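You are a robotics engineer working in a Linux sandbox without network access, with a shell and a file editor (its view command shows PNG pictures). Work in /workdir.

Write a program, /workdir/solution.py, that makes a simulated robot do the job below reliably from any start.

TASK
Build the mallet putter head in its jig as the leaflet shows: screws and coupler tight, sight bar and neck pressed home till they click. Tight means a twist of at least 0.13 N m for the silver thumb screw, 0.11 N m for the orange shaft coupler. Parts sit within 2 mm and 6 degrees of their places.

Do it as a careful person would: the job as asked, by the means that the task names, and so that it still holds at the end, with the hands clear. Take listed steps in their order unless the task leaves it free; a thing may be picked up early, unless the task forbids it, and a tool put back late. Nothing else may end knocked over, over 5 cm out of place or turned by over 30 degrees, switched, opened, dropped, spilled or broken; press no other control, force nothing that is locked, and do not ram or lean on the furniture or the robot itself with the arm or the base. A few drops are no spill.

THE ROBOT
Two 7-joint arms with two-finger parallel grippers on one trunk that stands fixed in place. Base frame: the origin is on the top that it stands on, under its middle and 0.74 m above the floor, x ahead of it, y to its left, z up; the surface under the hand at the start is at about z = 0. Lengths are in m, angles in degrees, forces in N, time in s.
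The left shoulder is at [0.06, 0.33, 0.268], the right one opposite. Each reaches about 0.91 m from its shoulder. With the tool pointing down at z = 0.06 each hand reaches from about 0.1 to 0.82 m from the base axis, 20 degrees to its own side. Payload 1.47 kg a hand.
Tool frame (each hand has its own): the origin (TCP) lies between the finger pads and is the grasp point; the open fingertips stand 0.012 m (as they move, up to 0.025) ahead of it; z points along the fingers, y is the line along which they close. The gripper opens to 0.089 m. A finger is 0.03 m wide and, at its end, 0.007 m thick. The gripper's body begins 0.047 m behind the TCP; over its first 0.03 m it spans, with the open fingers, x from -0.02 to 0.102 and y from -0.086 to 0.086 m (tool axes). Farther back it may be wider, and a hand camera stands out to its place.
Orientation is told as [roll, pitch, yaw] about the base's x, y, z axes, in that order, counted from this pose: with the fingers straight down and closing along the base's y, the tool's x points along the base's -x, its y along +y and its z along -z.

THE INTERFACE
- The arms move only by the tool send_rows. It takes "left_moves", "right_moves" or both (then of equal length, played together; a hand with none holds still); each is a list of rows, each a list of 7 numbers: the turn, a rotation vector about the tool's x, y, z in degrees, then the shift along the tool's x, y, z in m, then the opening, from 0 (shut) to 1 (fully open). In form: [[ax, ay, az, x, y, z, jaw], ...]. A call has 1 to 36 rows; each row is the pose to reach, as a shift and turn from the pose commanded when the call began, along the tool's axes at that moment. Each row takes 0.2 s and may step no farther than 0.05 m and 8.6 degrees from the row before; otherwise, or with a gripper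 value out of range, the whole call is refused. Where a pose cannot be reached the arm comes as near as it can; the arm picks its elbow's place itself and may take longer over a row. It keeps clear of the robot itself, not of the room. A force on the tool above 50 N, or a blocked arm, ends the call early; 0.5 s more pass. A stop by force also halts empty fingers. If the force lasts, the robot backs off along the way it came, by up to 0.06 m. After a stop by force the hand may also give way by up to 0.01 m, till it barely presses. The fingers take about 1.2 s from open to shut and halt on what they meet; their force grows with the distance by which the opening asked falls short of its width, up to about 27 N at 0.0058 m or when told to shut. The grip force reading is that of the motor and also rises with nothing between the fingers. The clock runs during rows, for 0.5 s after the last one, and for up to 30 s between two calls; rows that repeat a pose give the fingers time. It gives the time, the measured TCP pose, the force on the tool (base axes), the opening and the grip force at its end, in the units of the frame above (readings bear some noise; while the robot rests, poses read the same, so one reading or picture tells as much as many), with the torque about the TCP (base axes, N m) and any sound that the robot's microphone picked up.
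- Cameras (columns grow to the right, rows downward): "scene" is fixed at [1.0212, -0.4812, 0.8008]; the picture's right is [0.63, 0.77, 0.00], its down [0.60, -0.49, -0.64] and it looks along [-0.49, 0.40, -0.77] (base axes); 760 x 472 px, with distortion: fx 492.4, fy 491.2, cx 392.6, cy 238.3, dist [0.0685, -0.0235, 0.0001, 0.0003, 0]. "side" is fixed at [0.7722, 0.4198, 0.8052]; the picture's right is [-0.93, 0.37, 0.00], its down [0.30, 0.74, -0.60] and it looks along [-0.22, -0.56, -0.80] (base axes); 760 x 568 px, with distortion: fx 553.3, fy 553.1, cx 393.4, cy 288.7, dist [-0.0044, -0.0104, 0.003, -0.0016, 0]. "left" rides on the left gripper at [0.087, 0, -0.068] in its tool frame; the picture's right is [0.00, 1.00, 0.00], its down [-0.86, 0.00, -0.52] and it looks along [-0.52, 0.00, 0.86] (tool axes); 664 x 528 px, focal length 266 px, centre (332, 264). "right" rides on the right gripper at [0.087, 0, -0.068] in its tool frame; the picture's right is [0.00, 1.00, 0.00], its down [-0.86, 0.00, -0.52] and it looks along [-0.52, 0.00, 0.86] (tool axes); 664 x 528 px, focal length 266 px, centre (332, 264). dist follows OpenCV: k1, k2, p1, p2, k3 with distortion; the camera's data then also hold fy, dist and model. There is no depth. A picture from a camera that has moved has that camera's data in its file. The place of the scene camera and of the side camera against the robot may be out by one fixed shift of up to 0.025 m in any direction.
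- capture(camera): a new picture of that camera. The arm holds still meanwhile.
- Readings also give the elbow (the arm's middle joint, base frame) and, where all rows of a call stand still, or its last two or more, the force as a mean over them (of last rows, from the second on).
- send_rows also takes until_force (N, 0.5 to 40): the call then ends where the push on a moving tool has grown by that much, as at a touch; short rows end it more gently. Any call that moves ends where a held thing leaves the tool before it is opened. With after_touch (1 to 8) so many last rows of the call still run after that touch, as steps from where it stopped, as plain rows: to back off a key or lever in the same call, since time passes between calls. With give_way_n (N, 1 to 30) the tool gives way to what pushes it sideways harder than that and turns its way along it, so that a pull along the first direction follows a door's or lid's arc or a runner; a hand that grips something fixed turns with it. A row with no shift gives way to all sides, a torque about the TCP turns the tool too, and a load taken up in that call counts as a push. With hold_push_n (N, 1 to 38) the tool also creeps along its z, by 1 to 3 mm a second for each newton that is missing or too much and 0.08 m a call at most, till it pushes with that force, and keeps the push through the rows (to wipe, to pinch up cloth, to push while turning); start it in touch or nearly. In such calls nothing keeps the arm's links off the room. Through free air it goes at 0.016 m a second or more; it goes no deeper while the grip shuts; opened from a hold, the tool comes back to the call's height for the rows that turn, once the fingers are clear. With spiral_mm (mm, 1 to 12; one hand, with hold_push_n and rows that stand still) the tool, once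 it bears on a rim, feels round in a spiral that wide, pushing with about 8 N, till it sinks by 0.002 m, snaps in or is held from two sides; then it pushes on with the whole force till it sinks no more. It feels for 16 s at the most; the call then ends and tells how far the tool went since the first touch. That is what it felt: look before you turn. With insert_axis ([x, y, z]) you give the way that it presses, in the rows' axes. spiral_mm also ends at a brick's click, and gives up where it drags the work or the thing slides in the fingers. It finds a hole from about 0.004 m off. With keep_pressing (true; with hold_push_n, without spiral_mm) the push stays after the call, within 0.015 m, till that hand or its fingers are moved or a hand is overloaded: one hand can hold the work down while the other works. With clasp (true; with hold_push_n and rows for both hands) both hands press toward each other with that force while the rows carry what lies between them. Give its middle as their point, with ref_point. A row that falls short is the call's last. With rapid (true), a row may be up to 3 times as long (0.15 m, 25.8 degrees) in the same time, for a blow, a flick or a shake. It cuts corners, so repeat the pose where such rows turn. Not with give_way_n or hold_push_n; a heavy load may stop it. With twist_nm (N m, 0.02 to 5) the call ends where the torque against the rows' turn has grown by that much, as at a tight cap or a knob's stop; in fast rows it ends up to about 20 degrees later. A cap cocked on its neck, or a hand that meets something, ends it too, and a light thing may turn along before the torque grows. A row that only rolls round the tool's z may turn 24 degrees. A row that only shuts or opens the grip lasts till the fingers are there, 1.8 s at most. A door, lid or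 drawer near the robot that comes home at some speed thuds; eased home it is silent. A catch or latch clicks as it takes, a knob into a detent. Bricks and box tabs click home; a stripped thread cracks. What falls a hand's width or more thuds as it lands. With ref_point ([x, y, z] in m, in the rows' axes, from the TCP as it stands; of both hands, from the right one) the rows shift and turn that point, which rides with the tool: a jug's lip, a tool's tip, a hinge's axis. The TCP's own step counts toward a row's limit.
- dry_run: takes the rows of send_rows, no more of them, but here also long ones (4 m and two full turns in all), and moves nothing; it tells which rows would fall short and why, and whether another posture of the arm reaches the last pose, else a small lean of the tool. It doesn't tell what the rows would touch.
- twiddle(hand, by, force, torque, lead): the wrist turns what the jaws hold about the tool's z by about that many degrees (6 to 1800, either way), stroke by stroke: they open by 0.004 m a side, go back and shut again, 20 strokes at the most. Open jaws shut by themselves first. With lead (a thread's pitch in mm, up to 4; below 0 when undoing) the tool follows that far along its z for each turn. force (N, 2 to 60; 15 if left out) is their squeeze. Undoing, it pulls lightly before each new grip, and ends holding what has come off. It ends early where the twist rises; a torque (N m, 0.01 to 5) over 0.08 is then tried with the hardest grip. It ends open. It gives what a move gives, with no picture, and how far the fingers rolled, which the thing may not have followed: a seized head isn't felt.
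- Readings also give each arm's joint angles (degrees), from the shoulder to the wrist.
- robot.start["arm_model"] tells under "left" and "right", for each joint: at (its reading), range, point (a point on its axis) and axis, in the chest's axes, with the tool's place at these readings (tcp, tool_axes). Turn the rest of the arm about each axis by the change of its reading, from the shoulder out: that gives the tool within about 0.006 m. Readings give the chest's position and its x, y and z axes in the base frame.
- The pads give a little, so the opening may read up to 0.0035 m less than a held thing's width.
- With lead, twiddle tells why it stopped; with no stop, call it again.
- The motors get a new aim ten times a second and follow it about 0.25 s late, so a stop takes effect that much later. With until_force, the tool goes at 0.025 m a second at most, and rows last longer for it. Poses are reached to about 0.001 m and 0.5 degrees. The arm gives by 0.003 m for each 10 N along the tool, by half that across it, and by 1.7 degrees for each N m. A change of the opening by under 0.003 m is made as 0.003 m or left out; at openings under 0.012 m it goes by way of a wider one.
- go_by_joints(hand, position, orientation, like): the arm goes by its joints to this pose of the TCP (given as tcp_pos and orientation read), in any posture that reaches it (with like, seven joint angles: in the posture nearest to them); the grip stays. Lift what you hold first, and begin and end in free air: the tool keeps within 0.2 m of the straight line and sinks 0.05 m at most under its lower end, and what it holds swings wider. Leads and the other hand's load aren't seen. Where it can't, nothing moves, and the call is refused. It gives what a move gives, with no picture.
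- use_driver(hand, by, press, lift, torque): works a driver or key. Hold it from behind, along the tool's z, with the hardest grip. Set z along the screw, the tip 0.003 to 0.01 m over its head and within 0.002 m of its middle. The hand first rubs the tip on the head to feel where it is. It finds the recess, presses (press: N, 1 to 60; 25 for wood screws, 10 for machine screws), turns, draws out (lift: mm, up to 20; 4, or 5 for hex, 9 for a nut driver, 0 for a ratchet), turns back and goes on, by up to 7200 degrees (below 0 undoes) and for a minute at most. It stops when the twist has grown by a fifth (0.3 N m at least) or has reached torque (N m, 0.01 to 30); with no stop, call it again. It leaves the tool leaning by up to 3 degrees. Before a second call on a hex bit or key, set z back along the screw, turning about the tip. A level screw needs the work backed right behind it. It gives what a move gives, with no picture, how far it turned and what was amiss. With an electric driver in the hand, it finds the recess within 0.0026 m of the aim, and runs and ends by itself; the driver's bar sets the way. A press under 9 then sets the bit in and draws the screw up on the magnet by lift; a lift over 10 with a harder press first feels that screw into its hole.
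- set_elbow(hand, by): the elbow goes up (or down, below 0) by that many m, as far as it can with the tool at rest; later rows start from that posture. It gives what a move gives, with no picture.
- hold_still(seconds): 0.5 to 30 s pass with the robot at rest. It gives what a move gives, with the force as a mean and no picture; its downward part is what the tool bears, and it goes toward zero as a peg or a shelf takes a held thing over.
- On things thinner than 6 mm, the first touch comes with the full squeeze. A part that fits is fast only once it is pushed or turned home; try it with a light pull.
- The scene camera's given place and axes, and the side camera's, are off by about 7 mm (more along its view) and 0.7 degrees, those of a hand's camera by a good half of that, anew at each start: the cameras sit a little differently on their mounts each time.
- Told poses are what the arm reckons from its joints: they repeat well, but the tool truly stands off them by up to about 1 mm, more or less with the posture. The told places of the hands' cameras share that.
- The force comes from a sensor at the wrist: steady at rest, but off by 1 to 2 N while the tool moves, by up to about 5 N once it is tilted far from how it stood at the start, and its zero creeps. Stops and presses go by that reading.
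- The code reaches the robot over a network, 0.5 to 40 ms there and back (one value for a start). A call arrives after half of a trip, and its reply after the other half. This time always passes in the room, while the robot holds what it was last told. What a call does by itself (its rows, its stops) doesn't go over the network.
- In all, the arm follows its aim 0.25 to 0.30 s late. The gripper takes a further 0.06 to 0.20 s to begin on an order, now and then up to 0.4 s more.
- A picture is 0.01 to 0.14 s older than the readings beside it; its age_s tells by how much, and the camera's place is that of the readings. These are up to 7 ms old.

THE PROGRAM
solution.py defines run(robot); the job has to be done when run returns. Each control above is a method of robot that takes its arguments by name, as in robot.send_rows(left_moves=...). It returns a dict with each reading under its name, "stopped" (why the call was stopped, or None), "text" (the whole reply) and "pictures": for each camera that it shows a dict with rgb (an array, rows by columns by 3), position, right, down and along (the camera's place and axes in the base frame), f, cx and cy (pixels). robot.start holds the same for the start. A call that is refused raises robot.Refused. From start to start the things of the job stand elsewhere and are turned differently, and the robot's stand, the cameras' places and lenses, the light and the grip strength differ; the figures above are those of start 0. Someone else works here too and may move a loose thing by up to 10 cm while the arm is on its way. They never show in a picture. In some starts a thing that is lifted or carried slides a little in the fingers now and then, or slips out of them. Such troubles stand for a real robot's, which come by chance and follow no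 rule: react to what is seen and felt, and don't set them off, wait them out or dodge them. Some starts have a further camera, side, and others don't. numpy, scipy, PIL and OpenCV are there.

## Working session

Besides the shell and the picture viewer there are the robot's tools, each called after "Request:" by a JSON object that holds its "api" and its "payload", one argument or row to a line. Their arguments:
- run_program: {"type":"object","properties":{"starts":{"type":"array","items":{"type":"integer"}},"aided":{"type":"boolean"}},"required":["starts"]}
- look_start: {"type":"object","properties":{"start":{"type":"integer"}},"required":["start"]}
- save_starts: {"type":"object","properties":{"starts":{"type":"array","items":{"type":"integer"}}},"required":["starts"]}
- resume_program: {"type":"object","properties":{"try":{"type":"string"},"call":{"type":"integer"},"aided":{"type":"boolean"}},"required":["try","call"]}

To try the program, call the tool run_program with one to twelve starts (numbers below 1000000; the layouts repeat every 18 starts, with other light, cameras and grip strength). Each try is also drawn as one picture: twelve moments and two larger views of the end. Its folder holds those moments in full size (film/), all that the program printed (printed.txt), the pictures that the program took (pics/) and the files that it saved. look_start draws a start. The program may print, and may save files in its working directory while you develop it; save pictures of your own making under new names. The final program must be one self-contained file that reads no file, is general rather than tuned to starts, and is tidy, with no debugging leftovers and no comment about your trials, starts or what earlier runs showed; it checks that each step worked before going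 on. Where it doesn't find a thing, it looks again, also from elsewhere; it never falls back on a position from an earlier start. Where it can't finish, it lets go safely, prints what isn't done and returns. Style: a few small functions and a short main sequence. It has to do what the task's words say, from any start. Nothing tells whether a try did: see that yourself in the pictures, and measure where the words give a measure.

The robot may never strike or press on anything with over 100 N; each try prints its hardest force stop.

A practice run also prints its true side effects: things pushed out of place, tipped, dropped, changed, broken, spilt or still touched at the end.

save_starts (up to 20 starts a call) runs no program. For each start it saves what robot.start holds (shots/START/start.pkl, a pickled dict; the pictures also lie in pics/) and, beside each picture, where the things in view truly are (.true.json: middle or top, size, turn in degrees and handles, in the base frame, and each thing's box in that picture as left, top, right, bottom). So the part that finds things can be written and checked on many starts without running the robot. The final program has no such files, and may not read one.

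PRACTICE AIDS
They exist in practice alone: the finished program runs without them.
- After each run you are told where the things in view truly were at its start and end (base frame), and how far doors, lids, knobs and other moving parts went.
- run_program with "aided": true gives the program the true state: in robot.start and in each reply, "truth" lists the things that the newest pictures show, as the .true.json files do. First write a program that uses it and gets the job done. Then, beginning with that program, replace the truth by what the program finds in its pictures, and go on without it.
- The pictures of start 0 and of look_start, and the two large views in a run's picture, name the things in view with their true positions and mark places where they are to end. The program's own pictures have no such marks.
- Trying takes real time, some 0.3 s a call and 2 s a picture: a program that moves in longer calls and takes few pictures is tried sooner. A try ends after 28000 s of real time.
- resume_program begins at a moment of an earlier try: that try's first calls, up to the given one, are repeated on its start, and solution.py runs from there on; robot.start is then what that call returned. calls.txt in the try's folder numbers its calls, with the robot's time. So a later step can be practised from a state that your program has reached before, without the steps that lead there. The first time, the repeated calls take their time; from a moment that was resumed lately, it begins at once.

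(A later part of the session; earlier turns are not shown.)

```bash
cd /workdir; cat src/h_job.py src/z_run.py; cat dev/harness.py dev/drops.py dev/build.sh dev/resume.sh
```

```text
# -------------------------------------------------------------------------------------------------------- the job

class Job:
    """The two hands and what they know of the table."""

    def __init__(self, robot):
        self.left, self.right = self.hands = Hand(robot, 'left'), Hand(robot, 'right')
        self.left.other, self.right.other = self.right, self.left
        self.things = make_things()
        self.jig, self.weight_board, self.neck_board, *self.parts = self.things
        self.troubles = Failed, robot.Refused

    def known(self, but=None):
        return [thing for thing in self.things if thing.T is not None and thing is not but]

    def hand_for(self, *places):
        """The hand that has to stretch least for these places."""
        return min(self.hands, key=lambda hand: max(norm(hand.arm(upright(at, 0))) for at in places))

    def holder(self):
        return next((hand for hand in self.hands if hand.part), None)

    # Getting about

    def clear_height(self, hand, start, goal):
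        """How high the TCP has to stay between two poses for the gripper and its load to pass over everything."""
        points = np.vstack([np.zeros((1, 3))] + [thing.skin[::17] for thing in self.known()])
        axis = np.outer((0, -100, -200, -300), Z)
        swept = np.linspace(moved(start, axis), moved(goal, axis), 12).reshape(-1, 3)
        away = norm(points[:, None, :2] - swept[:, :2], axis=2).min(1)
        top = (points[:, 2] - np.interp(away, (65, 80, 130, 150), (0, 30, 30, 200))).max(initial=0)
        load = moved(inv(hand.grip.tool), hand.part.shape.corners) if hand.part else np.zeros((1, 3))
        body = np.vstack([edge_points(gripper_boxes(16)), load])
        return top + 12 - min((body @ T[2, :3]).min() for T in (start, goal))

    def way(self, hand, goal):
        """The poses that take a hand up, over and down to a goal."""
        z = self.clear_height(hand, hand.aim, goal)
        return [placed(T, (*T[:2, 3], z)) for T in (hand.aim, goal) if T[2, 3] < z - 1] + [goal]

    def travel(self, hand, goal, **options):
        if hand.move(*self.way(hand, goal), **options) or not hand.is_at(goal):
            raise Failed(f'the {hand.name} hand did not get where it was to go')

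    def park(self, hand):
        """Takes a hand out of the other one's way, with the arm in its natural posture."""
        goal = upright((500, self.jig.centre[1] + hand.side * 370, 300), hand.yaw)
        if not hand.is_at(goal):
            hand.move(*self.way(hand, goal))
            if hand.is_twisted() or not hand.is_at(goal):
                hand.swing(goal)

    # Looking

    def view(self, hand, T):
        """A picture from this pose of the tool, or from as near to it as is safe."""
        T = hand.within_reach(placed(T, (*T[:2, 3], max(T[2, 3], self.clear_height(hand, T, T)))))
        if hand.move(*self.way(hand, T), opening=None if hand.part else OPEN):
            raise Failed(f'the {hand.name} hand was stopped')
        return hand.look()

    def views(self, hand, around, offsets):
        """Pictures from beside a pose of the tool, taken no nearer to the leaflet than need be."""
        limit = min(self.jig.centre[0] - 85, rear(around) - 15)
        poses = [around @ shift(x, y) for x, y in offsets]
        return [self.view(hand, shift(max(limit - rear(T), 0)) @ T) for T in poses]

    def measure_base(self, base, pictures):
        """Measures a base anew, as this hand reckons it; the parts that are home in it follow."""
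        others = [(thing.shape, thing.T) for thing in self.known(base)]
        base.T = levelled(refine(base.shape, base.T, pictures, others, (2, 2, 1, 0.1, 0.1, 2))[0])
        for part in self.parts:
            if part.home and part.base is base:
                part.T = part.seat

    def set_up(self):
        """Finds the jig with each hand, and on each side a board with its parts."""
        for hand in self.hands:
            hand.move(placed(hand.T, np.maximum(hand.T[:3, 3], (450, -np.inf, 330))), opening=OPEN)
            hand.swing(upright((500, hand.side * 400, 300), hand.yaw))
        sides = (self.right, self.weight_board, self.parts[:7]), (self.left, self.neck_board, self.parts[7:])
        for hand, board, parts in sides:
            self.calibrate(hand)
            pictures = self.sweep(hand, self.jig.centre[1] + hand.side * 230, hand.yaw)
            self.identify(board, pictures)
            for part in sorted(parts, key=lambda part: (part.shape.radius < 35, -norm(part.look.colour))):
                part.near = None if board.T is None else board.centre
                self.identify(part, pictures)
            self.park(hand)
        for thing in self.things:
            if thing.T is None:
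                self.search(thing)

    def calibrate(self, hand):
        """Finds the jig, where exactly the camera sits on its hand, and how far the arm's readings are out."""
        for middle in 40, 190, -110:
            pictures = [self.view(hand, upright((x, middle + hand.side * y, 250), hand.yaw))
                        for x, y in ((470, 110), (580, 0))]
            hand.white = pictures[0].table_colour()
            hand.mount = max((calibrate_by_fingers(p) for p in pictures), key=first)[1]
            for picture in pictures:
                picture.mount, picture.white = hand.mount, hand.white
            score, T = find(self.jig, pictures, [])
            if score > 1:
                pictures += [self.view(hand, upright((T[0, 3] + x, T[1, 3] + hand.side * y, 130), hand.yaw))
                             for x, y in ((60, -70), (-50, -70), (-50, 30), (60, 30))]
                hand.mount, T = calibrate_by_jig(hand.mount, T, pictures)
                if self.jig.T is None:
                    self.jig.T = shift(z=-T[2, 3]) @ T
                hand.error = T[:3, 3] - self.jig.T[:3, 3]
                return hand.read(hand.reply)
        raise Failed('the jig is not in sight')

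    def sweep(self, hand, y, yaw):
        """Pictures from a zigzag over a stretch of the table, with the known things taken out of the search."""
        pictures = [self.view(hand, upright((620 - 150 * (k % 2), y + hand.side * 60 * (k - 3), 130), yaw))
                    for k in range(7)]
        for picture, thing in itertools.product(pictures, self.known()):
            picture.explain(thing)
        return pictures

    def identify(self, thing, pictures):
        score, T = find(thing, pictures, self.known())
        if score > 0.95:
            thing.T = T
            for picture in pictures:
                picture.explain(thing)

    def search(self, thing):
        """Looks for a thing where it was last, then on both sides of the jig, then all again from another side."""
        thing.rests, thing.tumbles = [*thing.rests, *thing.tumbles], ()
        middle = self.jig.centre
        last = middle if thing.near is None else thing.near
        nearest = self.hand_for((*last[:2], 0))
        stretches = [(nearest, np.clip(last[1], -450, 450))]
        stretches += [(hand, middle[1] + hand.side * 230) for hand in (nearest, nearest.other)]
        for turn, (hand, y) in itertools.product((0, 90), stretches):
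            self.park(hand.other)
            self.identify(thing, self.sweep(hand, y, hand.yaw - hand.side * turn))
            if thing.T is not None:
                return

    def look_closely(self, hand, part, yaw):
        """Measures a part from three sides."""
        pictures = self.views(hand, upright(part.centre + (0, 0, 55), yaw), ((-70, 45), (-70, -45), (0, 0)))
        known = self.known(part)
        score, T = max(locate(part, [part.centre], pictures, known, 10), fit(part, part.T, pictures, known), key=first)
        if score < 0.8:
            part.lose(part.centre)
            raise Failed(f'the {part.name} is no longer where it was')
        level = levelled(T @ pose(part.shape.centre)) @ pose(-part.shape.centre)
        if norm(moved(level, part.shape.corners) - moved(T, part.shape.corners), axis=1).max() < 1.2:
            T = level
        part.T = right_way_up(part, T, pictures, known) if part.shape in (INSERT, DAMPER, BAR) else T

    def look_at_load(self, hand, views):
        """The pose of a hand's part in its tool's frame, from pictures relative to that tool."""
        if abs(hand.width - hand.grip.width) > 4:
            hand.grip = hand.grip._replace(final=False)
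            raise Failed(f'the {hand.part.name} has shifted in the fingers')
        score, T = in_fingers(hand.part, inv(hand.grip.tool), views)
        return T if score > 0.2 else inv(hand.grip.tool)

    # Taking

    def close_on(self, hand, part, T, grip):
        """Brings the open fingers round a part with the pose T and shuts them."""
        tool = T @ grip.tool
        hand.move(tool, until_force=5)
        part.lose(tool[:3, 3])
        if norm(hand.T[:3, 3] - tool[:3, 3]) < 2.5:
            hand.move(opening=0)
            if -4 < hand.width - grip.width < 1.5:
                miss = inv(tool) @ hand.T
                hand.part, hand.grip = part, grip._replace(tool=grip.tool @ shift(miss[0, 3], 0, miss[2, 3]))
                return
        hand.move(opening=grip.opening)
        raise Failed(f'the fingers missed the {part.name}')

    def touch(self, hand, part, at, height):
        """Comes down with the shut fingers toward a point of a part, which may stand higher by this much."""
        points = surroundings(self.known(part), at)
        tool = min((upright(at + fingertip(0) * Z, yaw) for yaw in range(0, 360, 15)),
                   key=lambda T: awkward(hand, T) - 10 * room(gripper_boxes(0), shift(z=1.5) @ T, points))
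        self.travel(hand, shift(z=height + 8) @ tool, opening=0)
        hand.clicked = False
        hand.move(shift(z=-2) @ tool, until_force=4)

    def drag_clear(self, hand, part):
        """Draws a part into the open under the shut fingers."""
        way, skin = way_out(hand, part, self.known(part)), part.skin
        self.touch(hand, part, max(skin[norm((skin - part.centre)[:, :2], axis=1) < 7], key=lambda p: p[2]), 5)
        hand.move(pose(way) @ hand.aim, step=4, hold_push_n=4)
        hand.move(shift(z=40) @ hand.aim, step=15)
        part.lose(part.centre + way)

    def pick_up(self, part):
        """Picks a part up where it lies. Returns the hand, and the other hand's grip if it has to be turned."""
        hand = self.hand_for(part.centre, part.seat[:3, 3])
        if not hand.can_reach(upright(part.centre, 180)):
            hand = hand.other
        self.park(hand.other)
        _, T, grip, _ = choose_grip(hand, part, self.known(part))
        self.look_closely(hand, part, lean_and_yaw(T @ grip.tool)[1] if grip else hand.yaw)
        _, T, grip, second = choose_grip(hand, part, self.known(part))
        if not grip:
            self.drag_clear(hand, part)
            raise Failed(f'there was no room to take hold of the {part.name}')
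        self.travel(hand, T @ grip.tool @ shift(z=-25), opening=grip.opening)
        self.close_on(hand, part, T, grip)
        part.home = part.jammed = False
        hand.move(shift(z=20) @ hand.aim, step=10)
        return hand, second

    def let_go(self, hand):
        """Opens the fingers and draws them back; the part stays where it is."""
        hand.part.T, hand.part = hand.T @ inv(hand.grip.tool), None
        hand.move(opening=hand.grip.opening)
        hand.move(hand.aim @ shift(z=-40), step=15)

    def put_aside(self, hand):
        """Puts the part in a hand down, level, where there is room all round it."""
        self.park(hand.other)
        hands = self.hands if hand.grip.final else [hand]
        places = np.array([at for at in grid(np.arange(460, 661, 15), span(600, 15), [70])
                           if all(norm(h.arm(upright(at, 0))) < h.reach - 12 for h in hands)])[:, :2]
        taken = np.vstack([thing.skin[::17, :2] for thing in self.known()])
        free = np.array([norm(taken - at, axis=1).min() for at in places])
        room_needed = hand.part.shape.radius + 45
        at = places[np.argmax(np.minimum(free, room_needed) - norm(places - hand.T[:2, 3], axis=1) / 30)]
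        T = levelled(upright(hand.aim[:3, 3], lean_and_yaw(hand.aim)[1]) @ inv(hand.grip.tool))
        load = moved(T, hand.part.shape.corners)
        tool = shift(*at - load[:, :2].mean(0), -load[:, 2].min()) @ T @ hand.grip.tool
        self.travel(hand, shift(z=12) @ tool)
        hand.move(shift(z=-3) @ tool, until_force=2.5)
        self.let_go(hand)

    def meeting(self, giver, between):
        """The giver's pose over the jig for passing a part to a hand that has this pose in the giver's frame."""
        across, choices = unit(between[:3, 2] - Z) * giver.side, []
        for roll in range(0, 360, 30):
            T = spin(y=roll) @ pose(turn=unit(np.cross(across, Y) + (1e-6, 0, 0)) * angle(across, Y))
            tools = (giver, T), (giver.other, T @ between)
            over = shift(*self.jig.centre)
            height = max(self.clear_height(hand, over @ tool, over @ tool) - tool[2, 3] for hand, tool in tools)
            height += 30 + 45 * abs((T @ between)[2, 1])
            at = shift(max(self.jig.centre[0], 500), self.jig.centre[1], max(height, 150))
            cost = sum(awkward(hand, at @ tool) + 10 * (1 + tool[2, 2]) ** 2 for hand, tool in tools) + height / 50
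            choices.append((cost, at @ T))
        return min(choices, key=first)[1]

    def hand_over(self, giver, symmetry, grip):
        """Passes the part to the other hand, which takes it by its top."""
        taker, part, views = giver.other, giver.part, []
        self.travel(giver, self.meeting(giver, inv(giver.grip.tool) @ symmetry @ grip.tool))
        tool = giver.T @ inv(giver.grip.tool) @ symmetry @ grip.tool
        self.travel(taker, tool @ shift(z=-90), opening=OPEN)
        for x, y, z in (20, 40, -55), (20, -40, -55), (0, 0, -30):
            taker.move(tool @ shift(x, y, z))
            views.append(taker.look().relative_to(giver.T))
        giver.move()
        T = giver.T @ self.look_at_load(giver, views) @ symmetry
        taker.move(T @ grip.tool @ shift(z=-20), opening=grip.opening)
        self.close_on(taker, part, T, grip)
        self.let_go(giver)
        part.T = None
        giver.move(giver.aim @ shift(z=-50))
        self.park(giver)
        if taker.is_twisted():
            self.park(taker)
        return taker

    def fetch(self, part):
        """Returns the hand that holds the part ready to go in."""
        for _ in range(4):
            hand, second = (self.holder(), None) if self.holder() else self.pick_up(part)
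            if second:
                hand = self.hand_over(hand, *second)
            if hand.grip.final and self.place_for(hand, part, hand.grip)[0] is not None:
                return hand
            self.put_aside(hand)
        raise Failed(f'the {part.name} cannot be turned upright')

    # Putting in

    def place_for(self, hand, part, grip):
        """Which of its like poses a part held by this grip is to have, and how far the fingers have to stop short."""
< truncated lines 290-294 >
...art.rim + 8) @ tool @ spin(z=z)) for z in (0, 60 * bool(part.torque)))
            for short in range(int(part.rim)) if cost < best[0] else ():
                if room(boxes, shift(z=short) @ tool, points) > 0.9:
                    best = min(best, (cost + short, symmetry, short), key=first)
                    break
        return best[1:]

    def line_up(self, hand):
        """Holds the part just over its seat. Returns the tool's pose with the part home, and the height to let go."""
        part = hand.part
        over = shift(z=part.rim + 10) @ part.seat @ self.place_for(hand, part, hand.grip)[0] @ hand.grip.tool
        pictures = self.views(hand, over, ((-60, 40), (-60, -40), (0, 0)))
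        self.measure_base(part.base, pictures)
        T = self.look_at_load(hand, [pictures[-1].relative_to(hand.T)])
        slide = hand.grip.tool @ T
        if norm(moved(slide, part.shape.centre) - part.shape.centre) > 2.2 or norm(turn_of(slide)) > 8:
            hand.grip = hand.grip._replace(tool=inv(T))
        symmetry, short = self.place_for(hand, part, hand.grip)
        if symmetry is None:
            raise Failed(f'there is no room to put the {part.name} in')
        tool = part.seat @ symmetry @ hand.grip.tool
        self.travel(hand, shift(z=part.rim + 6) @ tool)
        return tool, short

    def put_in(self, hand):
        """Lowers the part into its seat, feeling for the opening if it meets the rim, and fastens it."""
        part = hand.part
        tool, short = self.line_up(hand)
        limit, hand.clicked = tool[2, 3] + max(short, part.catch) + 1.8, False
        hand.move(shift(z=short) @ tool, until_force=4)
        if hand.T[2, 3] > limit:
            hand.push(8, spiral_mm=4)
        if hand.T[2, 3] > max(limit, tool[2, 3] + part.rim - 4):
            raise Failed(f'the {part.name} did not go in')
        if part.torque:
            part.T, hand.part = part.seat, None
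            self.tighten(hand, part, tool, hand.grip.opening)
        else:
            for force in (22, 30, 38) if part.catch else ():
                if not hand.clicked:
                    hand.push(force)
            part.home = hand.clicked if part.catch else not short and hand.T[2, 3] < limit
            self.let_go(hand)

    def tighten(self, hand, part, tool, opening):
        """Runs the held thread down and tightens it with strokes that may slip, then proves it with a lighter one."""
        hand.push(3)
        for count, by in enumerate((360, 720, 720, 720, 720)):
            stopped = hand.twiddle(by)
            hand.move(tool @ shift(z=2.5), opening=opening + 2)
            if stopped or count > 2:
                part.home = any(hand.wrench(factor * part.torque) for factor in (1.6, 1.6, 1.6, 1.05))
            if part.home:
                return hand.move(hand.aim @ shift(z=-40), step=15)
        raise Failed(f'the {part.name} did not get tight')

    def tighten_again(self, hand, part):
        grip = grips(part, 0, 0)[0]
        symmetry, _ = self.place_for(hand, part, grip)
        if symmetry is None:
            raise Failed(f'the {part.name} is out of reach')
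        tool = part.seat @ symmetry @ grip.tool
        self.travel(hand, shift(z=35) @ tool, opening=grip.opening)
        hand.move(shift(z=max(part.height - 2, 0)) @ tool, until_force=5)
        hand.move(opening=0)
        self.tighten(hand, part, tool, grip.opening)

    def press_down(self, hand, part):
        """Presses on a part with the shut fingers, and feels whether it is down."""
        corners = part.shape.corners
        at = moved(part.seat, corners[corners[:, 2] == part.shape.high[2]].mean(0))
        limit = at[2] + fingertip(0) + 1.3
        self.touch(hand, part, at, part.height)
        for force in 10, 22, 30, 38:
            if not hand.clicked and (part.catch or hand.T[2, 3] > limit):
                hand.push(force)
        part.home = hand.clicked or hand.T[2, 3] < limit
        part.jammed = not part.catch and hand.T[2, 3] > limit + 4
        hand.move(shift(z=40) @ hand.aim, step=15)
        if not part.home:
            raise Failed(f'the {part.name} does not go down')

    def check(self, hand, part):
        """Looks whether a part is in its seat, and how high."""
        over = upright(part.seat[:3, 3] + (part.shape.high[2] + 45) * Z, wrap(lean_and_yaw(hand.aim)[1], 180))
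        if not hand.can_reach(over):
            over = upright(over[:3, 3], hand.yaw)
        pictures = self.views(hand, over, ((-30, 45), (-30, -45), (10, 0)))
        self.measure_base(part.base, pictures)
        score, part.T = max((fit(part, shift(z=z) @ part.seat, pictures, self.known(part), spread=(1, 1, 3, 2, 2, 2))
                             for z in range(0, int(part.rim) + 1, 3)), key=first)
        part.home &= part.height < 4
        if score < (0.35 if part.home else 0.5) or part.height == np.inf:
            part.home = False
            part.lose(part.centre)
            raise Failed(f'the {part.name} is not in its seat')

    # The steps

    def recover(self, regrip):
        """Takes both hands away after a failure. With regrip, a part that is still held is to be taken anew."""
        for hand in self.hands:
            if hand.T[2, 3] < 280:
                hand.move(hand.T @ shift(z=-45), step=15)
        for hand in self.hands:
            self.park(hand)
            if hand.part and regrip:
                hand.grip = hand.grip._replace(final=False)

    def step(self, part):
        """Brings a part home from wherever it is."""
        if part.T is None and not self.holder():
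            self.search(part)
            if part.T is None:
                raise Lost(f'the {part.name} cannot be found')
        if part.height == np.inf or part.jammed:
            hand = self.fetch(part)
            self.put_in(hand)
        else:
            hand = self.hand_for(part.seat[:3, 3])
            self.park(hand.other)
        if not (part.home and part.catch):
            self.check(hand, part)
        if not part.home:
            (self.tighten_again if part.torque else self.press_down)(hand, part)
        part.T = part.seat

    def assemble(self, part):
        for attempt in range(9):
            try:
                if attempt:
                    self.recover(regrip=attempt % 3 == 0)
                return self.step(part)
            except self.troubles as trouble:
                if attempt == 8 or isinstance(trouble, Lost):
                    raise

    def leave(self):
        """Puts down what is still held and takes both hands clear."""
        with contextlib.suppress(*self.troubles):
            if self.holder():
                self.put_aside(self.holder())
        for hand in self.hands if self.jig.T is not None else ():
            with contextlib.suppress(*self.troubles):
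                self.park(hand)


def run(robot):
    job = Job(robot)
    try:
        job.set_up()
        for part in job.parts:
            job.assemble(part)
    except job.troubles as trouble:
        print(f'Stopped, as {trouble}. Not done:', ', '.join(part.name for part in job.parts if not part.home))
    job.leave()


# ---- dev harness
import pickle,time,os,traceback,sys
np.set_printoptions(precision=1,suppress=True,linewidth=200)
RESUME=None; UNTIL=None; LIMIT=3900; MAXFAIL=9; FAILS=[]
class Spy:
    def __init__(s,robot,n=0): s.r,s.start,s.n,s.log,s.t,s.Refused=robot,robot.start,n,open('log.txt','w',buffering=1),0,robot.Refused
    def __getattr__(s,name):
        def call(**k):
            if time.time()-T0>LIMIT or len(FAILS)>MAXFAIL: note('END by limit'); raise SystemExit('dev limit')
            try: r=getattr(s.r,name)(**k)
            except s.Refused as e:
                s.n+=1; print(f'  {s.n} REFUSED {name} {e}',file=s.log); raise
            s.n+=1; s.t=r.get('t',s.t); s.last=r
            if name!='capture':
                h=k.get('hand') or ('left' if 'left_moves' in k else 'right')
                opts={a:b for a,b in k.items() if not a.endswith('_moves') and a not in('hand','position','orientation','like','insert_axis')}
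                extra=[l for l in r['text'].split('\n') if not l.startswith(('t:','left_','right_','chest','stops so far','left joints','right joints'))]
                print(f"  {s.n} t={s.t} {name} {h[0]} {opts or ''} p={np.array(r[h+'_tcp_pos'])*1e3} o={np.array(r[h+'_orientation'])} F={np.array(r[h+'_contact_force'])} M={r[h+'_torque']} w={r[h+'_grip_width']*1e3:.1f}/{r[h+'_grasp_force']} j={np.int32(r[h+'_joint angles'])}",*extra,r['stopped'] and name=='twiddle' and 'STOPPED='+r['stopped'] or '',file=s.log)
            return r
        return call
SPY=None; META={}
def note(*a): print(f'[{SPY.n}]',*a,file=SPY.log)
def show(T): return 'None' if T is None else f"{T[:3,3]} tilt {angle(T[:3,2],(0,0,1)):.1f} yaw {np.degrees(np.arctan2(T[1,0],T[0,0])):.1f}"
def hook(owner,name,after=None,before=None,error=None):
    f=owner[name] if isinstance(owner,dict) else getattr(owner,name)
    def g(*a,**k):
        if before: before(*a,**k)
        try: r=f(*a,**k)
        except Exception as e:
            if error: error(e,*a,**k)
            raise
        if after: after(r,*a,**k)
        return r
    owner.__setitem__(name,g) if isinstance(owner,dict) else setattr(owner,name,g)
def caller(): 
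    f=sys._getframe(3)
    while f.f_code.co_name.startswith('<') or f.f_code.co_name=='g': f=f.f_back
    return f.f_code.co_name
def on_look(p,h):
    p.n=SPY.n; raw=SPY.last['pictures'][h.name]
    cv2.imwrite(f'p{SPY.n}.png',raw['rgb'][:,:,::-1])
    META[SPY.n]=dict(hand=h.name,tool=p.tool,mount=p.mount,grippers=p.grippers,white=p.white,f=raw['f'],cx=raw['cx'],cy=raw['cy'],state=state(JOB),truth=SPY.last.get('truth'))
    pickle.dump(META[SPY.n],open(f'p{SPY.n}.pkl','wb'))
def state(job):
    ix=lambda p:None if p is None else job.things.index(p)
    return dict(T=[t.T for t in job.things],flags=[{k:getattr(t,k) for k in('near','home','jammed','rests','tumbles') if hasattr(t,k)} for t in job.things],hands=[dict(mount=h.mount,error=h.error,white=h.white,opening=h.opening,part=ix(h.part),grip=h.grip and tuple(h.grip),aim=h.aim) for h in job.hands])
def checkpoint(job,tag):
    pickle.dump(state(job),open(f'ck{SPY.n}.pkl','wb')); note('CHECKPOINT',tag,f't {SPY.t} real {time.time()-T0:.0f} cpu {time.process_time():.0f}')
def restore(job,f):
    s=pickle.load(open(f,'rb'))
    for t,T,fl in zip(job.things,s['T'],s['flags']): t.T=T; t.__dict__.update(fl)
    for h,d in zip(job.hands,s['hands']):
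        h.__dict__.update(d); h.part=None if d['part'] is None else job.things[d['part']]; h.grip=d['grip'] and Grip(*d['grip']); h.read(h.reply); h.aim=d['aim']
def gdesc(g): return g and f"w{g.width:g}+{g.opening-g.width:g} tilt{angle(g.tool[:3,2],(0,0,-1)):.0f} at{g.tool[:3,3]} final={g.final}"
G=globals()
hook(Hand,'look',on_look)
hook(G,'find',lambda r,t,*a:note('find',t.name,f'{r[0]:.2f}',show(r[1])))
hook(G,'choose_grip',lambda r,h,p,t:note('grip',p.name,h.name,f'{r[0]:.1f}',gdesc(r[2]),'->',r[3] and gdesc(r[3][1])))
def on_refine(r,shape,T,*a,**k):
    c=caller()
    if c not in('fit','calibrate_by_fingers','in_fingers'): note('refine in',c,f'share {share(r[1]):.2f} n={len(r[1])} moved',moved(r[0],shape.centre)-moved(T,shape.centre),turn_of(r[0]@inv(T)),show(r[0]))
hook(G,'refine',on_refine)
def on_locate(r,t,*a):
    if caller()!='find': note('locate',t.name,f'{r[0]:.2f}',show(r[1]),'moved',r[1] is not None and t.T is not None and moved(r[1],t.shape.centre)-t.centre)
hook(G,'locate',on_locate)
def on_fit(r,t,T,*a,**k):
    if caller()=='check': FITS.append(r)
FITS=[]
hook(G,'fit',on_fit)
def on_check(r,j,h,p):
    if FITS:
        s,T=max(FITS,key=first); note('check',p.name,f'{s:.2f}',(inv(p.seat)@T)[:3,3],turn_of(inv(p.seat)@T),'home',p.home); FITS.clear()
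hook(Job,'check',on_check,error=on_check)
hook(G,'right_way_up',lambda r,*a:note('way up',show(r)))
hook(G,'in_fingers',lambda r,p,T,v:note('in_fingers',p.name,f'{r[0]:.2f} slid',moved(r[1],p.shape.centre)-moved(T,p.shape.centre),turn_of(r[1]@inv(T))))
hook(Hand,'wrench',lambda r,h,t:note(f'wrench {t:.3f}',r))
hook(Job,'line_up',lambda r,j,h:note('tool',r[0][:3,3],'short',r[1]))
hook(Job,'press_down',lambda r,j,h,p:note('pressed',p.name,'top at',(p.seat[2,3]+p.shape.high[2]+fingertip(0)).round(1)))
def on_placed(r,j,p):
    checkpoint(j,'placed '+p.name)
    if p.name==UNTIL: raise SystemExit('until')
hook(Job,'assemble',on_placed)
hook(Job,'set_up',lambda r,j:checkpoint(j,'setup'))
hook(Job,'pick_up',lambda r,j,p:checkpoint(j,'picked '+p.name))
hook(Job,'fetch',lambda r,j,p:checkpoint(j,'fetched '+p.name))
hook(G,'calibrate_by_jig',lambda r,m,T,p:note('calibrated',(inv(m)@r[0])[:3,3],turn_of(inv(m)@r[0]).round(2).tolist(),show(r[1])))
hook(G,'way_out',lambda r,h,p,t:note('WAY OUT',r))
hook(Job,'put_aside',lambda r,j,h:note('PUT ASIDE'))
def on_fail(e,j,p):
    FAILS.append(e); note('FAILED',repr(e)); print(f'[{SPY.n}] t={SPY.t}',str(e)[:90])
    if not isinstance(e,j.troubles): traceback.print_exc(file=SPY.log)
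hook(Job,'step',error=on_fail); hook(Job,'recover',lambda r,j,*a,**k:checkpoint(j,'recovered'),error=lambda e,j,**k:on_fail(e,j,None))
def on_job(r,job,robot):
    global JOB
    JOB=job
    if RESUME:
        restore(job,f'/workdir/runs/{RESUME[0]}/ck{RESUME[1]}.pkl'); job.set_up=lambda:None
        f=job.assemble; job.assemble=lambda p:None if p.home else f(p)
hook(Job,'__init__',on_job)
real_run=run
def run(robot):
    global SPY,T0
    T0=time.time(); SPY=Spy(robot,RESUME[1] if RESUME else 0)
    try: real_run(SPY)
    except SystemExit as e: print(e)
    import resource; note('END',[p.name for p in JOB.parts if not p.home],f'real {time.time()-T0:.0f} rss',resource.getrusage(0).ru_maxrss//1024)


# ---- dev: practice drops
import random
LIMIT=4700; MAXFAIL=18; NDROP=5; DROPS={}
_move=Hand.move
def move(s,*goals,**k):
    r=_move(s,*goals,**k)
    if not DROPS:
        rnd=random.Random(str(SPY.start['left_tcp_pos'])+str(SPY.start['right_tcp_pos'])+str(int(SPY.start['pictures']['left']['rgb'].sum())))
        for p in rnd.sample(JOB.parts[:2]+JOB.parts[3:5]+JOB.parts[6:],NDROP): DROPS[p]=rnd.choice([1,2,2,3,3,4,4,5])
        note('DROPS',[(p.name,n) for p,n in DROPS.items()])
    if s.part in DROPS and not s.other.part and not set(k)-{'step','opening'}:
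        DROPS[s.part]-=1
        if DROPS[s.part]==0:
            note('INJECT DROP',s.part.name,s.T[:3,3])
            _move(s,opening=s.width+10); _move(s,opening=0)
            note('STILL HELD')
    return r
Hand.move=move
#!/bin/bash
# usage: build.sh [dev/harness.py extra.py ...]   (no args = final build)
cd /workdir; cat src/[a-z]_*.py "$@" > solution.py
#!/bin/bash
# resume.sh run call until : dev build that resumes there
cd /workdir; dev/build.sh dev/harness.py; sed -i "s/^RESUME=None; UNTIL=None; LIMIT=3900/RESUME=('$1',$2); UNTIL='$3'; LIMIT=${4:-900}/" solution.py; grep -n "^RESUME" solution.py
```

```bash
cd /workdir; sed -n 284,302p src/h_job.py; cat dev/ev.sh dev/lg.sh; ls runs | tail -20; cat dev/rv.py dev/v1.py
```

```text
        raise Failed(f'the {part.name} cannot be turned upright')

    # Putting in

    def place_for(self, hand, part, grip):
        """Which of its like poses a part held by this grip is to have, and how far the fingers have to stop short."""
        points, boxes = surroundings(self.known(part), part.seat[:3, 3]), gripper_boxes(grip.opening, grip.width)
        best = np.inf, None, None
        for symmetry in [s for s in part.symmetries if s[2, 2] > 0]:
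            tool = part.seat @ symmetry @ grip.tool
            cost = sum(awkward(hand, shift(z=part.rim + 8) @ tool @ spin(z=z)) for z in (0, 60 * bool(part.torque)))
            for short in range(int(part.rim)) if cost < best[0] else ():
                if room(boxes, shift(z=short) @ tool, points) > 0.9:
                    best = min(best, (cost + short, symmetry, short), key=first)
                    break
        return best[1:]

    def line_up(self, hand):
        """Holds the part just over its seat. Returns the tool's pose with the part home, and the height to let go."""
#!/bin/bash
# ev.sh run from to: only decisions and contact calls
/workdir/dev/lg.sh $1 $2 $3 ${4:-170} | grep -E "^\[|until_force|hold_push|stopped|leant|twiddle|REFUSED|F=\[[^]]*[ \[-]([3-9]|[1-9][0-9])\.[0-9]" | grep -v "CHECKPOINT\|refine in measure_base"
#!/bin/bash
# lg.sh run from to : compact log between call numbers
awk -v a=$2 -v b=$3 '{n=$1; gsub(/[\[\]]/,"",n); if(n+0>=a && n+0<=b) print}' /workdir/runs/$1/log.txt | grep -v 'refine in in_fingers' | sed -E 's/send_rows //; s/stops so far[^N]*N//; s/ M=\[[^]]*\]//; s/ j=\[[^]]*\]//; s/; the commanded pose.*//; s/STOPPED=.*//; s/ +/ /g; s/\(right hand\)|\(left hand\)//; s/.force.: 15, .lead.: 0.8//; s/the force on the tool changed by as much as was asked/FORCE/; s/0+2\}/}/' | cut -c1-${4:-230}
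015_start23
015_start24
015_start27
015_start29
015_start32
015_start33
016_start27
017_start21
018_start36
018_start37
018_start38
018_start39
018_start40
018_start41
018_start42
018_start43
018_start44
018_start45
018_start46
018_start47
# run viewer helpers
exec(open('/workdir/dev/tk.py').read())
import os
TH=make_things()
def rd(run): return glob.glob(f'/workdir/runs/{run:03d}_*')[0] if isinstance(run,int) else '/workdir/runs/'+run
def P(run,n):
    d=rd(run); m=pickle.load(open(f'{d}/p{n}.pkl','rb')); m['rgb']=cv2.imread(f'{d}/p{n}.png')[:,:,::-1].copy()
    p=Picture(m,m['tool'],m['mount'],m['grippers'],m['white']); p.raw=m['rgb']; p.state=m['state']; p.hand=m['hand']; p.n=n; p.truth=m.get('truth'); return p
def world(st):
    for t,T in zip(TH,st['T']): t.T=T
    return TH
def cropat(p,at,r=30,size=400,items=()):
    c=moved(inv(p.camera),np.array(at,float)); u=p.pixels(c); R=r*p.f/c[2]; s=size/(2*R)
    A=np.array([[s,0,size/2-s*u[0]],[0,s,size/2-s*u[1]]])
    im=cv2.warpAffine(p.raw[:,:,::-1],A,(size,size),flags=cv2.INTER_CUBIC)
    for it in items:
        idx,px,n=p.outline(it[0],inv(p.camera)@it[1],it[2] if len(it)>2 else ())
        for q in px@A[:,:2].T+A[:,2]: cv2.circle(im,tuple(np.int32(np.round(q*16))),14,(255,0,255),-1,cv2.LINE_AA,4)
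    cv2.putText(im,str(p.n),(3,14),0,.5,(0,255,255),1)
    return im
def show(T): return 'None' if T is None else f"{T[:3,3]} tilt {angle(T[:3,2],(0,0,1)):.1f} yaw {np.degrees(np.arctan2(T[1,0],T[0,0])):.1f}"
import re
def picsof(r): return sorted(int(os.path.basename(f)[1:-4]) for f in glob.glob(f'{rd(r)}/p[0-9]*.pkl'))
def marks(r,pat): return [int(n) for n in re.findall(r'\[(\d+)\] '+pat,open(f'{rd(r)}/log.txt').read())]
def before(r,n,c=3): return [P(r,m) for m in [m for m in picsof(r) if m<=n][-c:]]
exec(open('/workdir/dev/rv.py').read())
import sys
# usage: v1.py out partindex radius run:n run:n ...
out,ix,r=sys.argv[1],int(sys.argv[2]),float(sys.argv[3]); rows=[]
for a in sys.argv[4:]:
    run,n=a.split(':'); n=int(n); ps=before(run,n,3)
    nxt=[m for m in picsof(run) if m>n]
    T=ps[-1].state['T'][ix]
    if T is None: T=TH[ix].base.T if False else None
    at=moved(T,TH[ix].shape.centre)
    rows.append(np.hstack([cropat(p,at,r,330,[(TH[ix].shape,T)] if k==2 else ()) for k,p in enumerate(ps)]))
cv2.imwrite(out,np.vstack(rows))
```

```bash
cd /workdir; for s in 36 37 39 40 42 43 45; do echo == $s; grep -n -E "INJECT|CHECKPOINT recovered|FAILED|find |END" runs/018_start$s/log.txt | cut -c1-150 | tail -22; done
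```

```text
== 36
680:[726] FAILED Failed('the ferrule is no longer where it was')
683:[728] CHECKPOINT recovered t 1589.5 real 3794 cpu 567
691:[742] find ferrule 0.59 [571.2 -27.6  38.6] tilt 87.4 yaw -85.7
699:[756] find ferrule 0.72 [575.6 -28.9  30.3] tilt 90.6 yaw -84.8
708:[771] find ferrule 0.60 [573.  -62.2  17.9] tilt 92.0 yaw -92.9
717:[786] find ferrule 0.47 [574.7 -32.9  18.8] tilt 91.2 yaw -115.4
725:[800] find ferrule 0.89 [592.4 -53.7  15.1] tilt 55.5 yaw -11.8
734:[815] find ferrule 1.46 [549.9  18.1  29.5] tilt 89.5 yaw -138.4
740:[821] FAILED Failed('the ferrule is no longer where it was')
743:[823] CHECKPOINT recovered t 1812.9 real 4199 cpu 696
751:[837] find ferrule 0.46 [587.  -73.8  24.3] tilt 116.5 yaw -50.6
759:[851] find ferrule 0.67 [573.4 -58.8  17.2] tilt 96.6 yaw -72.5
768:[866] find ferrule 0.65 [574.  -65.5  19.3] tilt 98.1 yaw -70.6
777:[881] find ferrule 0.55 [473.1  -1.3  37.2] tilt 116.6 yaw -179.7
785:[895] find ferrule 0.81 [602.1 -41.1  29.4] tilt 58.7 yaw 0.1
794:[910] find ferrule 1.13 [545.3  24.4  21.3] tilt 89.4 yaw 135.3
800:[916] FAILED Failed('the ferrule is no longer where it was')
803:[918] CHECKPOINT recovered t 2053.2 real 4598 cpu 843
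811:[932] find ferrule 0.48 [584.2 -59.   15.9] tilt 91.1 yaw -89.0
819:[946] find ferrule 0.85 [575.3 -28.8  29.7] tilt 97.2 yaw -69.3
820:[946] END by limit
821:[946] END ['ferrule', 'coupler'] real 4712 rss 393
== 37
209:[229] FAILED Failed('the fingers missed the damper')
212:[231] CHECKPOINT recovered t 429.2 real 914 cpu 196
220:[245] find damper 0.94 [557.8  90.5  36.7] tilt 171.1 yaw -0.1
228:[259] find damper 0.91 [555.3  98.9  30.5] tilt 21.1 yaw -0.0
237:[274] find damper 1.04 [561.2  75.2  44.8] tilt 157.8 yaw 179.9
250:[285] FAILED Failed('the fingers missed the damper')
253:[287] CHECKPOINT recovered t 587.0 real 1487 cpu 339
261:[301] find damper 1.05 [556.4 103.6  32.6] tilt 26.0 yaw 0.2
274:[311] FAILED Failed('there was no room to take hold of the damper')
277:[313] CHECKPOINT recovered t 658.4 real 1613 cpu 382
285:[327] find damper 1.06 [562.2  90.9  46.7] tilt 154.5 yaw -0.2
291:[333] FAILED Failed('the damper is no longer where it was')
294:[335] CHECKPOINT recovered t 712.5 real 1712 cpu 420
302:[349] find damper 1.09 [556.8  96.2  32.2] tilt 26.0 yaw -179.6
308:[355] FAILED Failed('the damper is no longer where it was')
311:[357] CHECKPOINT recovered t 766.4 real 1801 cpu 456
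319:[371] find damper 1.11 [556.7  96.1  31.7] tilt 25.6 yaw -179.9
325:[377] FAILED Failed('the damper is no longer where it was')
328:[379] CHECKPOINT recovered t 820.1 real 1894 cpu 494
336:[393] find damper 1.09 [560.7  88.9  42.5] tilt 151.8 yaw -179.6
342:[399] FAILED Failed('the damper is no longer where it was')
344:[400] END ['damper', 'blue weight', 'blue weight', 'gold weight', 'gold weight', 'crown', 'thumb screw', 'thumb screw', 'sight bar', 'neck', 'ferr
== 39
501:[502] CHECKPOINT recovered t 822.7 real 1608 cpu 193
509:[516] find gold weight 1.11 [541.4   0.1  33.5] tilt 179.0 yaw 30.8
727:[707] FAILED Failed('the thumb screw did not get tight')
730:[709] CHECKPOINT recovered t 1285.4 real 2154 cpu 222
736:[715] FAILED Failed('the thumb screw is not in its seat')
739:[717] CHECKPOINT recovered t 1296.2 real 2169 cpu 222
747:[731] find thumb screw 1.29 [504.3 -46.3   2. ] tilt 65.4 yaw -29.3
827:[805] INJECT DROP thumb screw [530.5  40.6 169.4]
830:[807] FAILED Failed('the thumb screw slipped out of the fingers')
833:[809] CHECKPOINT recovered t 1596.9 real 2826 cpu 253
841:[823] find thumb screw 1.37 [ 397.  -121.6    1.8] tilt 64.2 yaw 22.5
992:[963] INJECT DROP ferrule [573.5  83.2 138.9]
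995:[965] FAILED Failed('the ferrule slipped out of the fingers')
998:[967] CHECKPOINT recovered t 2018.6 real 3729 cpu 285
1006:[981] find ferrule 0.53 [576.   63.9  31.1] tilt 98.7 yaw -178.4
1014:[995] find ferrule 0.70 [576.2  71.2  30.3] tilt 96.5 yaw 1.5
1023:[1010] find ferrule 0.76 [569.   14.7  26.1] tilt 100.2 yaw -3.3
1032:[1025] find ferrule 0.77 [605.6 -17.4  13.4] tilt 61.2 yaw 41.9
1040:[1039] find ferrule 0.85 [606.2  -7.5  14.8] tilt 60.3 yaw -41.4
1050:[1055] find ferrule 0.62 [585.8  28.9  14.6] tilt 56.1 yaw -38.4
1051:[1055] FAILED Lost('the ferrule cannot be found')
1053:[1056] END ['ferrule', 'coupler'] real 4128 rss 344
== 40
369:[361] find thumb screw 0.75 [367.7 231.    2.8] tilt 59.0 yaw -0.1
377:[375] find thumb screw 0.82 [589.5 153.4   9.5] tilt 34.0 yaw -65.7
386:[390] find thumb screw 0.91 [589.5 125.1   9. ] tilt 30.6 yaw 62.2
395:[405] find thumb screw 0.96 [337.8 146.2  29.2] tilt 150.6 yaw -38.2
401:[411] FAILED Failed('the thumb screw is no longer where it was')
405:[414] CHECKPOINT recovered t 713.1 real 1549 cpu 243
413:[428] find thumb screw 1.06 [335.4  34.5  10.9] tilt 96.8 yaw 123.7
578:[578] INJECT DROP sight bar [463.3 180.2  95.6]
581:[580] FAILED Failed('the sight bar slipped out of the fingers')
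584:[582] CHECKPOINT recovered t 1345.8 real 2775 cpu 271
592:[596] find sight bar 1.26 [403.4 147.7  11.1] tilt 178.6 yaw 32.9
671:[667] INJECT DROP ferrule [512.4 143.  141.4]
674:[669] FAILED Failed('the ferrule slipped out of the fingers')
677:[671] CHECKPOINT recovered t 1485.3 real 3056 cpu 283
685:[685] find ferrule 0.74 [577.6 178.4  44.9] tilt 96.8 yaw 0.4
693:[699] find ferrule 0.80 [593.8 170.4  31.7] tilt 82.1 yaw -109.6
702:[714] find ferrule 0.79 [575.7 107.8  30.5] tilt 97.6 yaw -72.3
711:[729] find ferrule 0.60 [604.7 133.2  11.8] tilt 61.1 yaw -173.4
719:[743] find ferrule 0.74 [580.4 146.3  28.4] tilt 121.6 yaw 149.7
728:[758] find ferrule 0.57 [607.5 134.3  11. ] tilt 58.6 yaw 173.9
729:[758] FAILED Lost('the ferrule cannot be found')
731:[759] END ['ferrule', 'coupler'] real 3474 rss 299
== 42
673:[747] FAILED Failed('the sight bar is no longer where it was')
677:[750] CHECKPOINT recovered t 1725.8 real 3384 cpu 609
685:[764] find sight bar 0.82 [327.7  31.8  13.6] tilt 31.7 yaw 23.3
693:[778] find sight bar 1.23 [482.9 108.1  36.5] tilt 91.6 yaw -90.1
699:[784] FAILED Failed('the sight bar is no longer where it was')
702:[786] CHECKPOINT recovered t 1825.2 real 3601 cpu 688
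710:[800] find sight bar 0.70 [321.5  11.4  22.5] tilt 138.2 yaw -27.5
718:[814] find sight bar 0.82 [581.9 141.   32.3] tilt 96.4 yaw 92.2
727:[829] find sight bar 0.97 [549.4  18.3  33.9] tilt 155.0 yaw -179.9
740:[840] FAILED Failed('the fingers missed the sight bar')
743:[842] CHECKPOINT recovered t 1985.5 real 3985 cpu 867
751:[856] find sight bar 0.88 [522.8  91.1  39.7] tilt 8.5 yaw -2.1
759:[870] find sight bar 0.69 [604.2 108.   20.1] tilt 84.0 yaw -89.5
768:[885] find sight bar 1.26 [471.6  56.9  28.2] tilt 89.1 yaw 90.2
775:[892] FAILED Failed('the sight bar is no longer where it was')
778:[894] CHECKPOINT recovered t 2136.5 real 4345 cpu 1072
786:[908] find sight bar 0.77 [356.1 -66.2  23.1] tilt 141.1 yaw 160.6
794:[922] find sight bar 0.67 [591.1 107.5  42.1] tilt 90.2 yaw 119.3
803:[937] find sight bar 0.83 [327.7 -12.5  27. ] tilt 117.9 yaw -147.0
812:[952] find sight bar 0.95 [334.4  -8.2  23.8] tilt 145.7 yaw -118.0
814:[952] END by limit
815:[952] END ['sight bar', 'neck', 'ferrule', 'coupler'] real 4731 rss 442
== 43
644:[674] find sight bar 0.83 [341.2  56.7  15.8] tilt 41.5 yaw 73.0
652:[688] find sight bar 0.84 [338.6 306.9   6.1] tilt 29.5 yaw -91.0
661:[703] find sight bar 0.85 [334.   20.9   6. ] tilt 32.4 yaw 87.5
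670:[718] find sight bar 1.21 [348.4 160.3  21.6] tilt 139.4 yaw -130.6
676:[724] FAILED Failed('the sight bar is no longer where it was')
680:[727] CHECKPOINT recovered t 1726.5 real 3561 cpu 454
688:[741] find sight bar 0.91 [339.7 300.3   4.5] tilt 28.0 yaw -100.6
696:[755] find sight bar 0.81 [346.3 329.3   5.5] tilt 26.6 yaw 80.1
705:[770] find sight bar 0.84 [342.5 205.2  24. ] tilt 148.8 yaw 166.6
714:[785] find sight bar 1.14 [340.2 342.3   4.6] tilt 35.6 yaw -97.6
718:[787] FAILED Failed('the right hand was stopped')
721:[789] CHECKPOINT recovered t 1915.4 real 3953 cpu 600
724:[790] FAILED Failed('the right hand was stopped')
727:[792] CHECKPOINT recovered t 1923.8 real 3963 cpu 600
730:[793] FAILED Failed('the right hand was stopped')
733:[795] CHECKPOINT recovered t 1932.5 real 3973 cpu 600
736:[796] FAILED Failed('the right hand was stopped')
740:[799] CHECKPOINT recovered t 1942.3 real 3982 cpu 601
743:[800] FAILED Failed('the right hand was stopped')
747:[803] CHECKPOINT recovered t 1952.2 real 3993 cpu 601
750:[804] FAILED Failed('the right hand was stopped')
753:[806] END ['sight bar', 'neck', 'ferrule', 'coupler'] real 4003 rss 297
== 45
72:[73] FAILED Failed('the face insert slipped out of the fingers')
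75:[75] CHECKPOINT recovered t 112.5 real 269 cpu 36
83:[89] find face insert 1.43 [554.7  -1.8   2.8] tilt 92.1 yaw -14.6
149:[150] INJECT DROP damper [545.8   0.3  75.9]
152:[152] FAILED Failed('the damper slipped out of the fingers')
155:[154] CHECKPOINT recovered t 247.3 real 493 cpu 49
163:[168] find damper 1.75 [546.2   0.1  11.3] tilt 1.2 yaw 180.0
246:[242] INJECT DROP blue weight [411.2 -57.5  78.4]
249:[244] FAILED Failed('the blue weight slipped out of the fingers')
252:[246] CHECKPOINT recovered t 383.9 real 737 cpu 66
260:[260] find blue weight 1.41 [365.3 -58.7   0.5] tilt 7.3 yaw 48.7
308:[303] INJECT DROP gold weight [433.  -60.6  77.7]
311:[305] FAILED Failed('the gold weight slipped out of the fingers')
314:[307] CHECKPOINT recovered t 476.3 real 919 cpu 77
322:[321] find gold weight 0.29 [466.5 141.9  15. ] tilt 36.4 yaw -51.3
330:[335] find gold weight 0.29 [540.4  67.6  24.4] tilt 150.8 yaw 91.9
339:[350] find gold weight 0.84 [295.3 -18.3   5.9] tilt 63.5 yaw -7.9
348:[365] find gold weight 0.63 [297.2 -17.5   8.2] tilt 63.8 yaw -21.8
356:[379] find gold weight 0.30 [475.1  69.6  23.9] tilt 141.9 yaw 54.2
365:[394] find gold weight 0.29 [ 467.8 -187.2   10.5] tilt 37.9 yaw -51.4
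366:[394] FAILED Lost('the gold weight cannot be found')
368:[395] END ['gold weight', 'gold weight', 'crown', 'thumb screw', 'thumb screw', 'sight bar', 'neck', 'ferrule', 'coupler'] real 1412 rss 295
```

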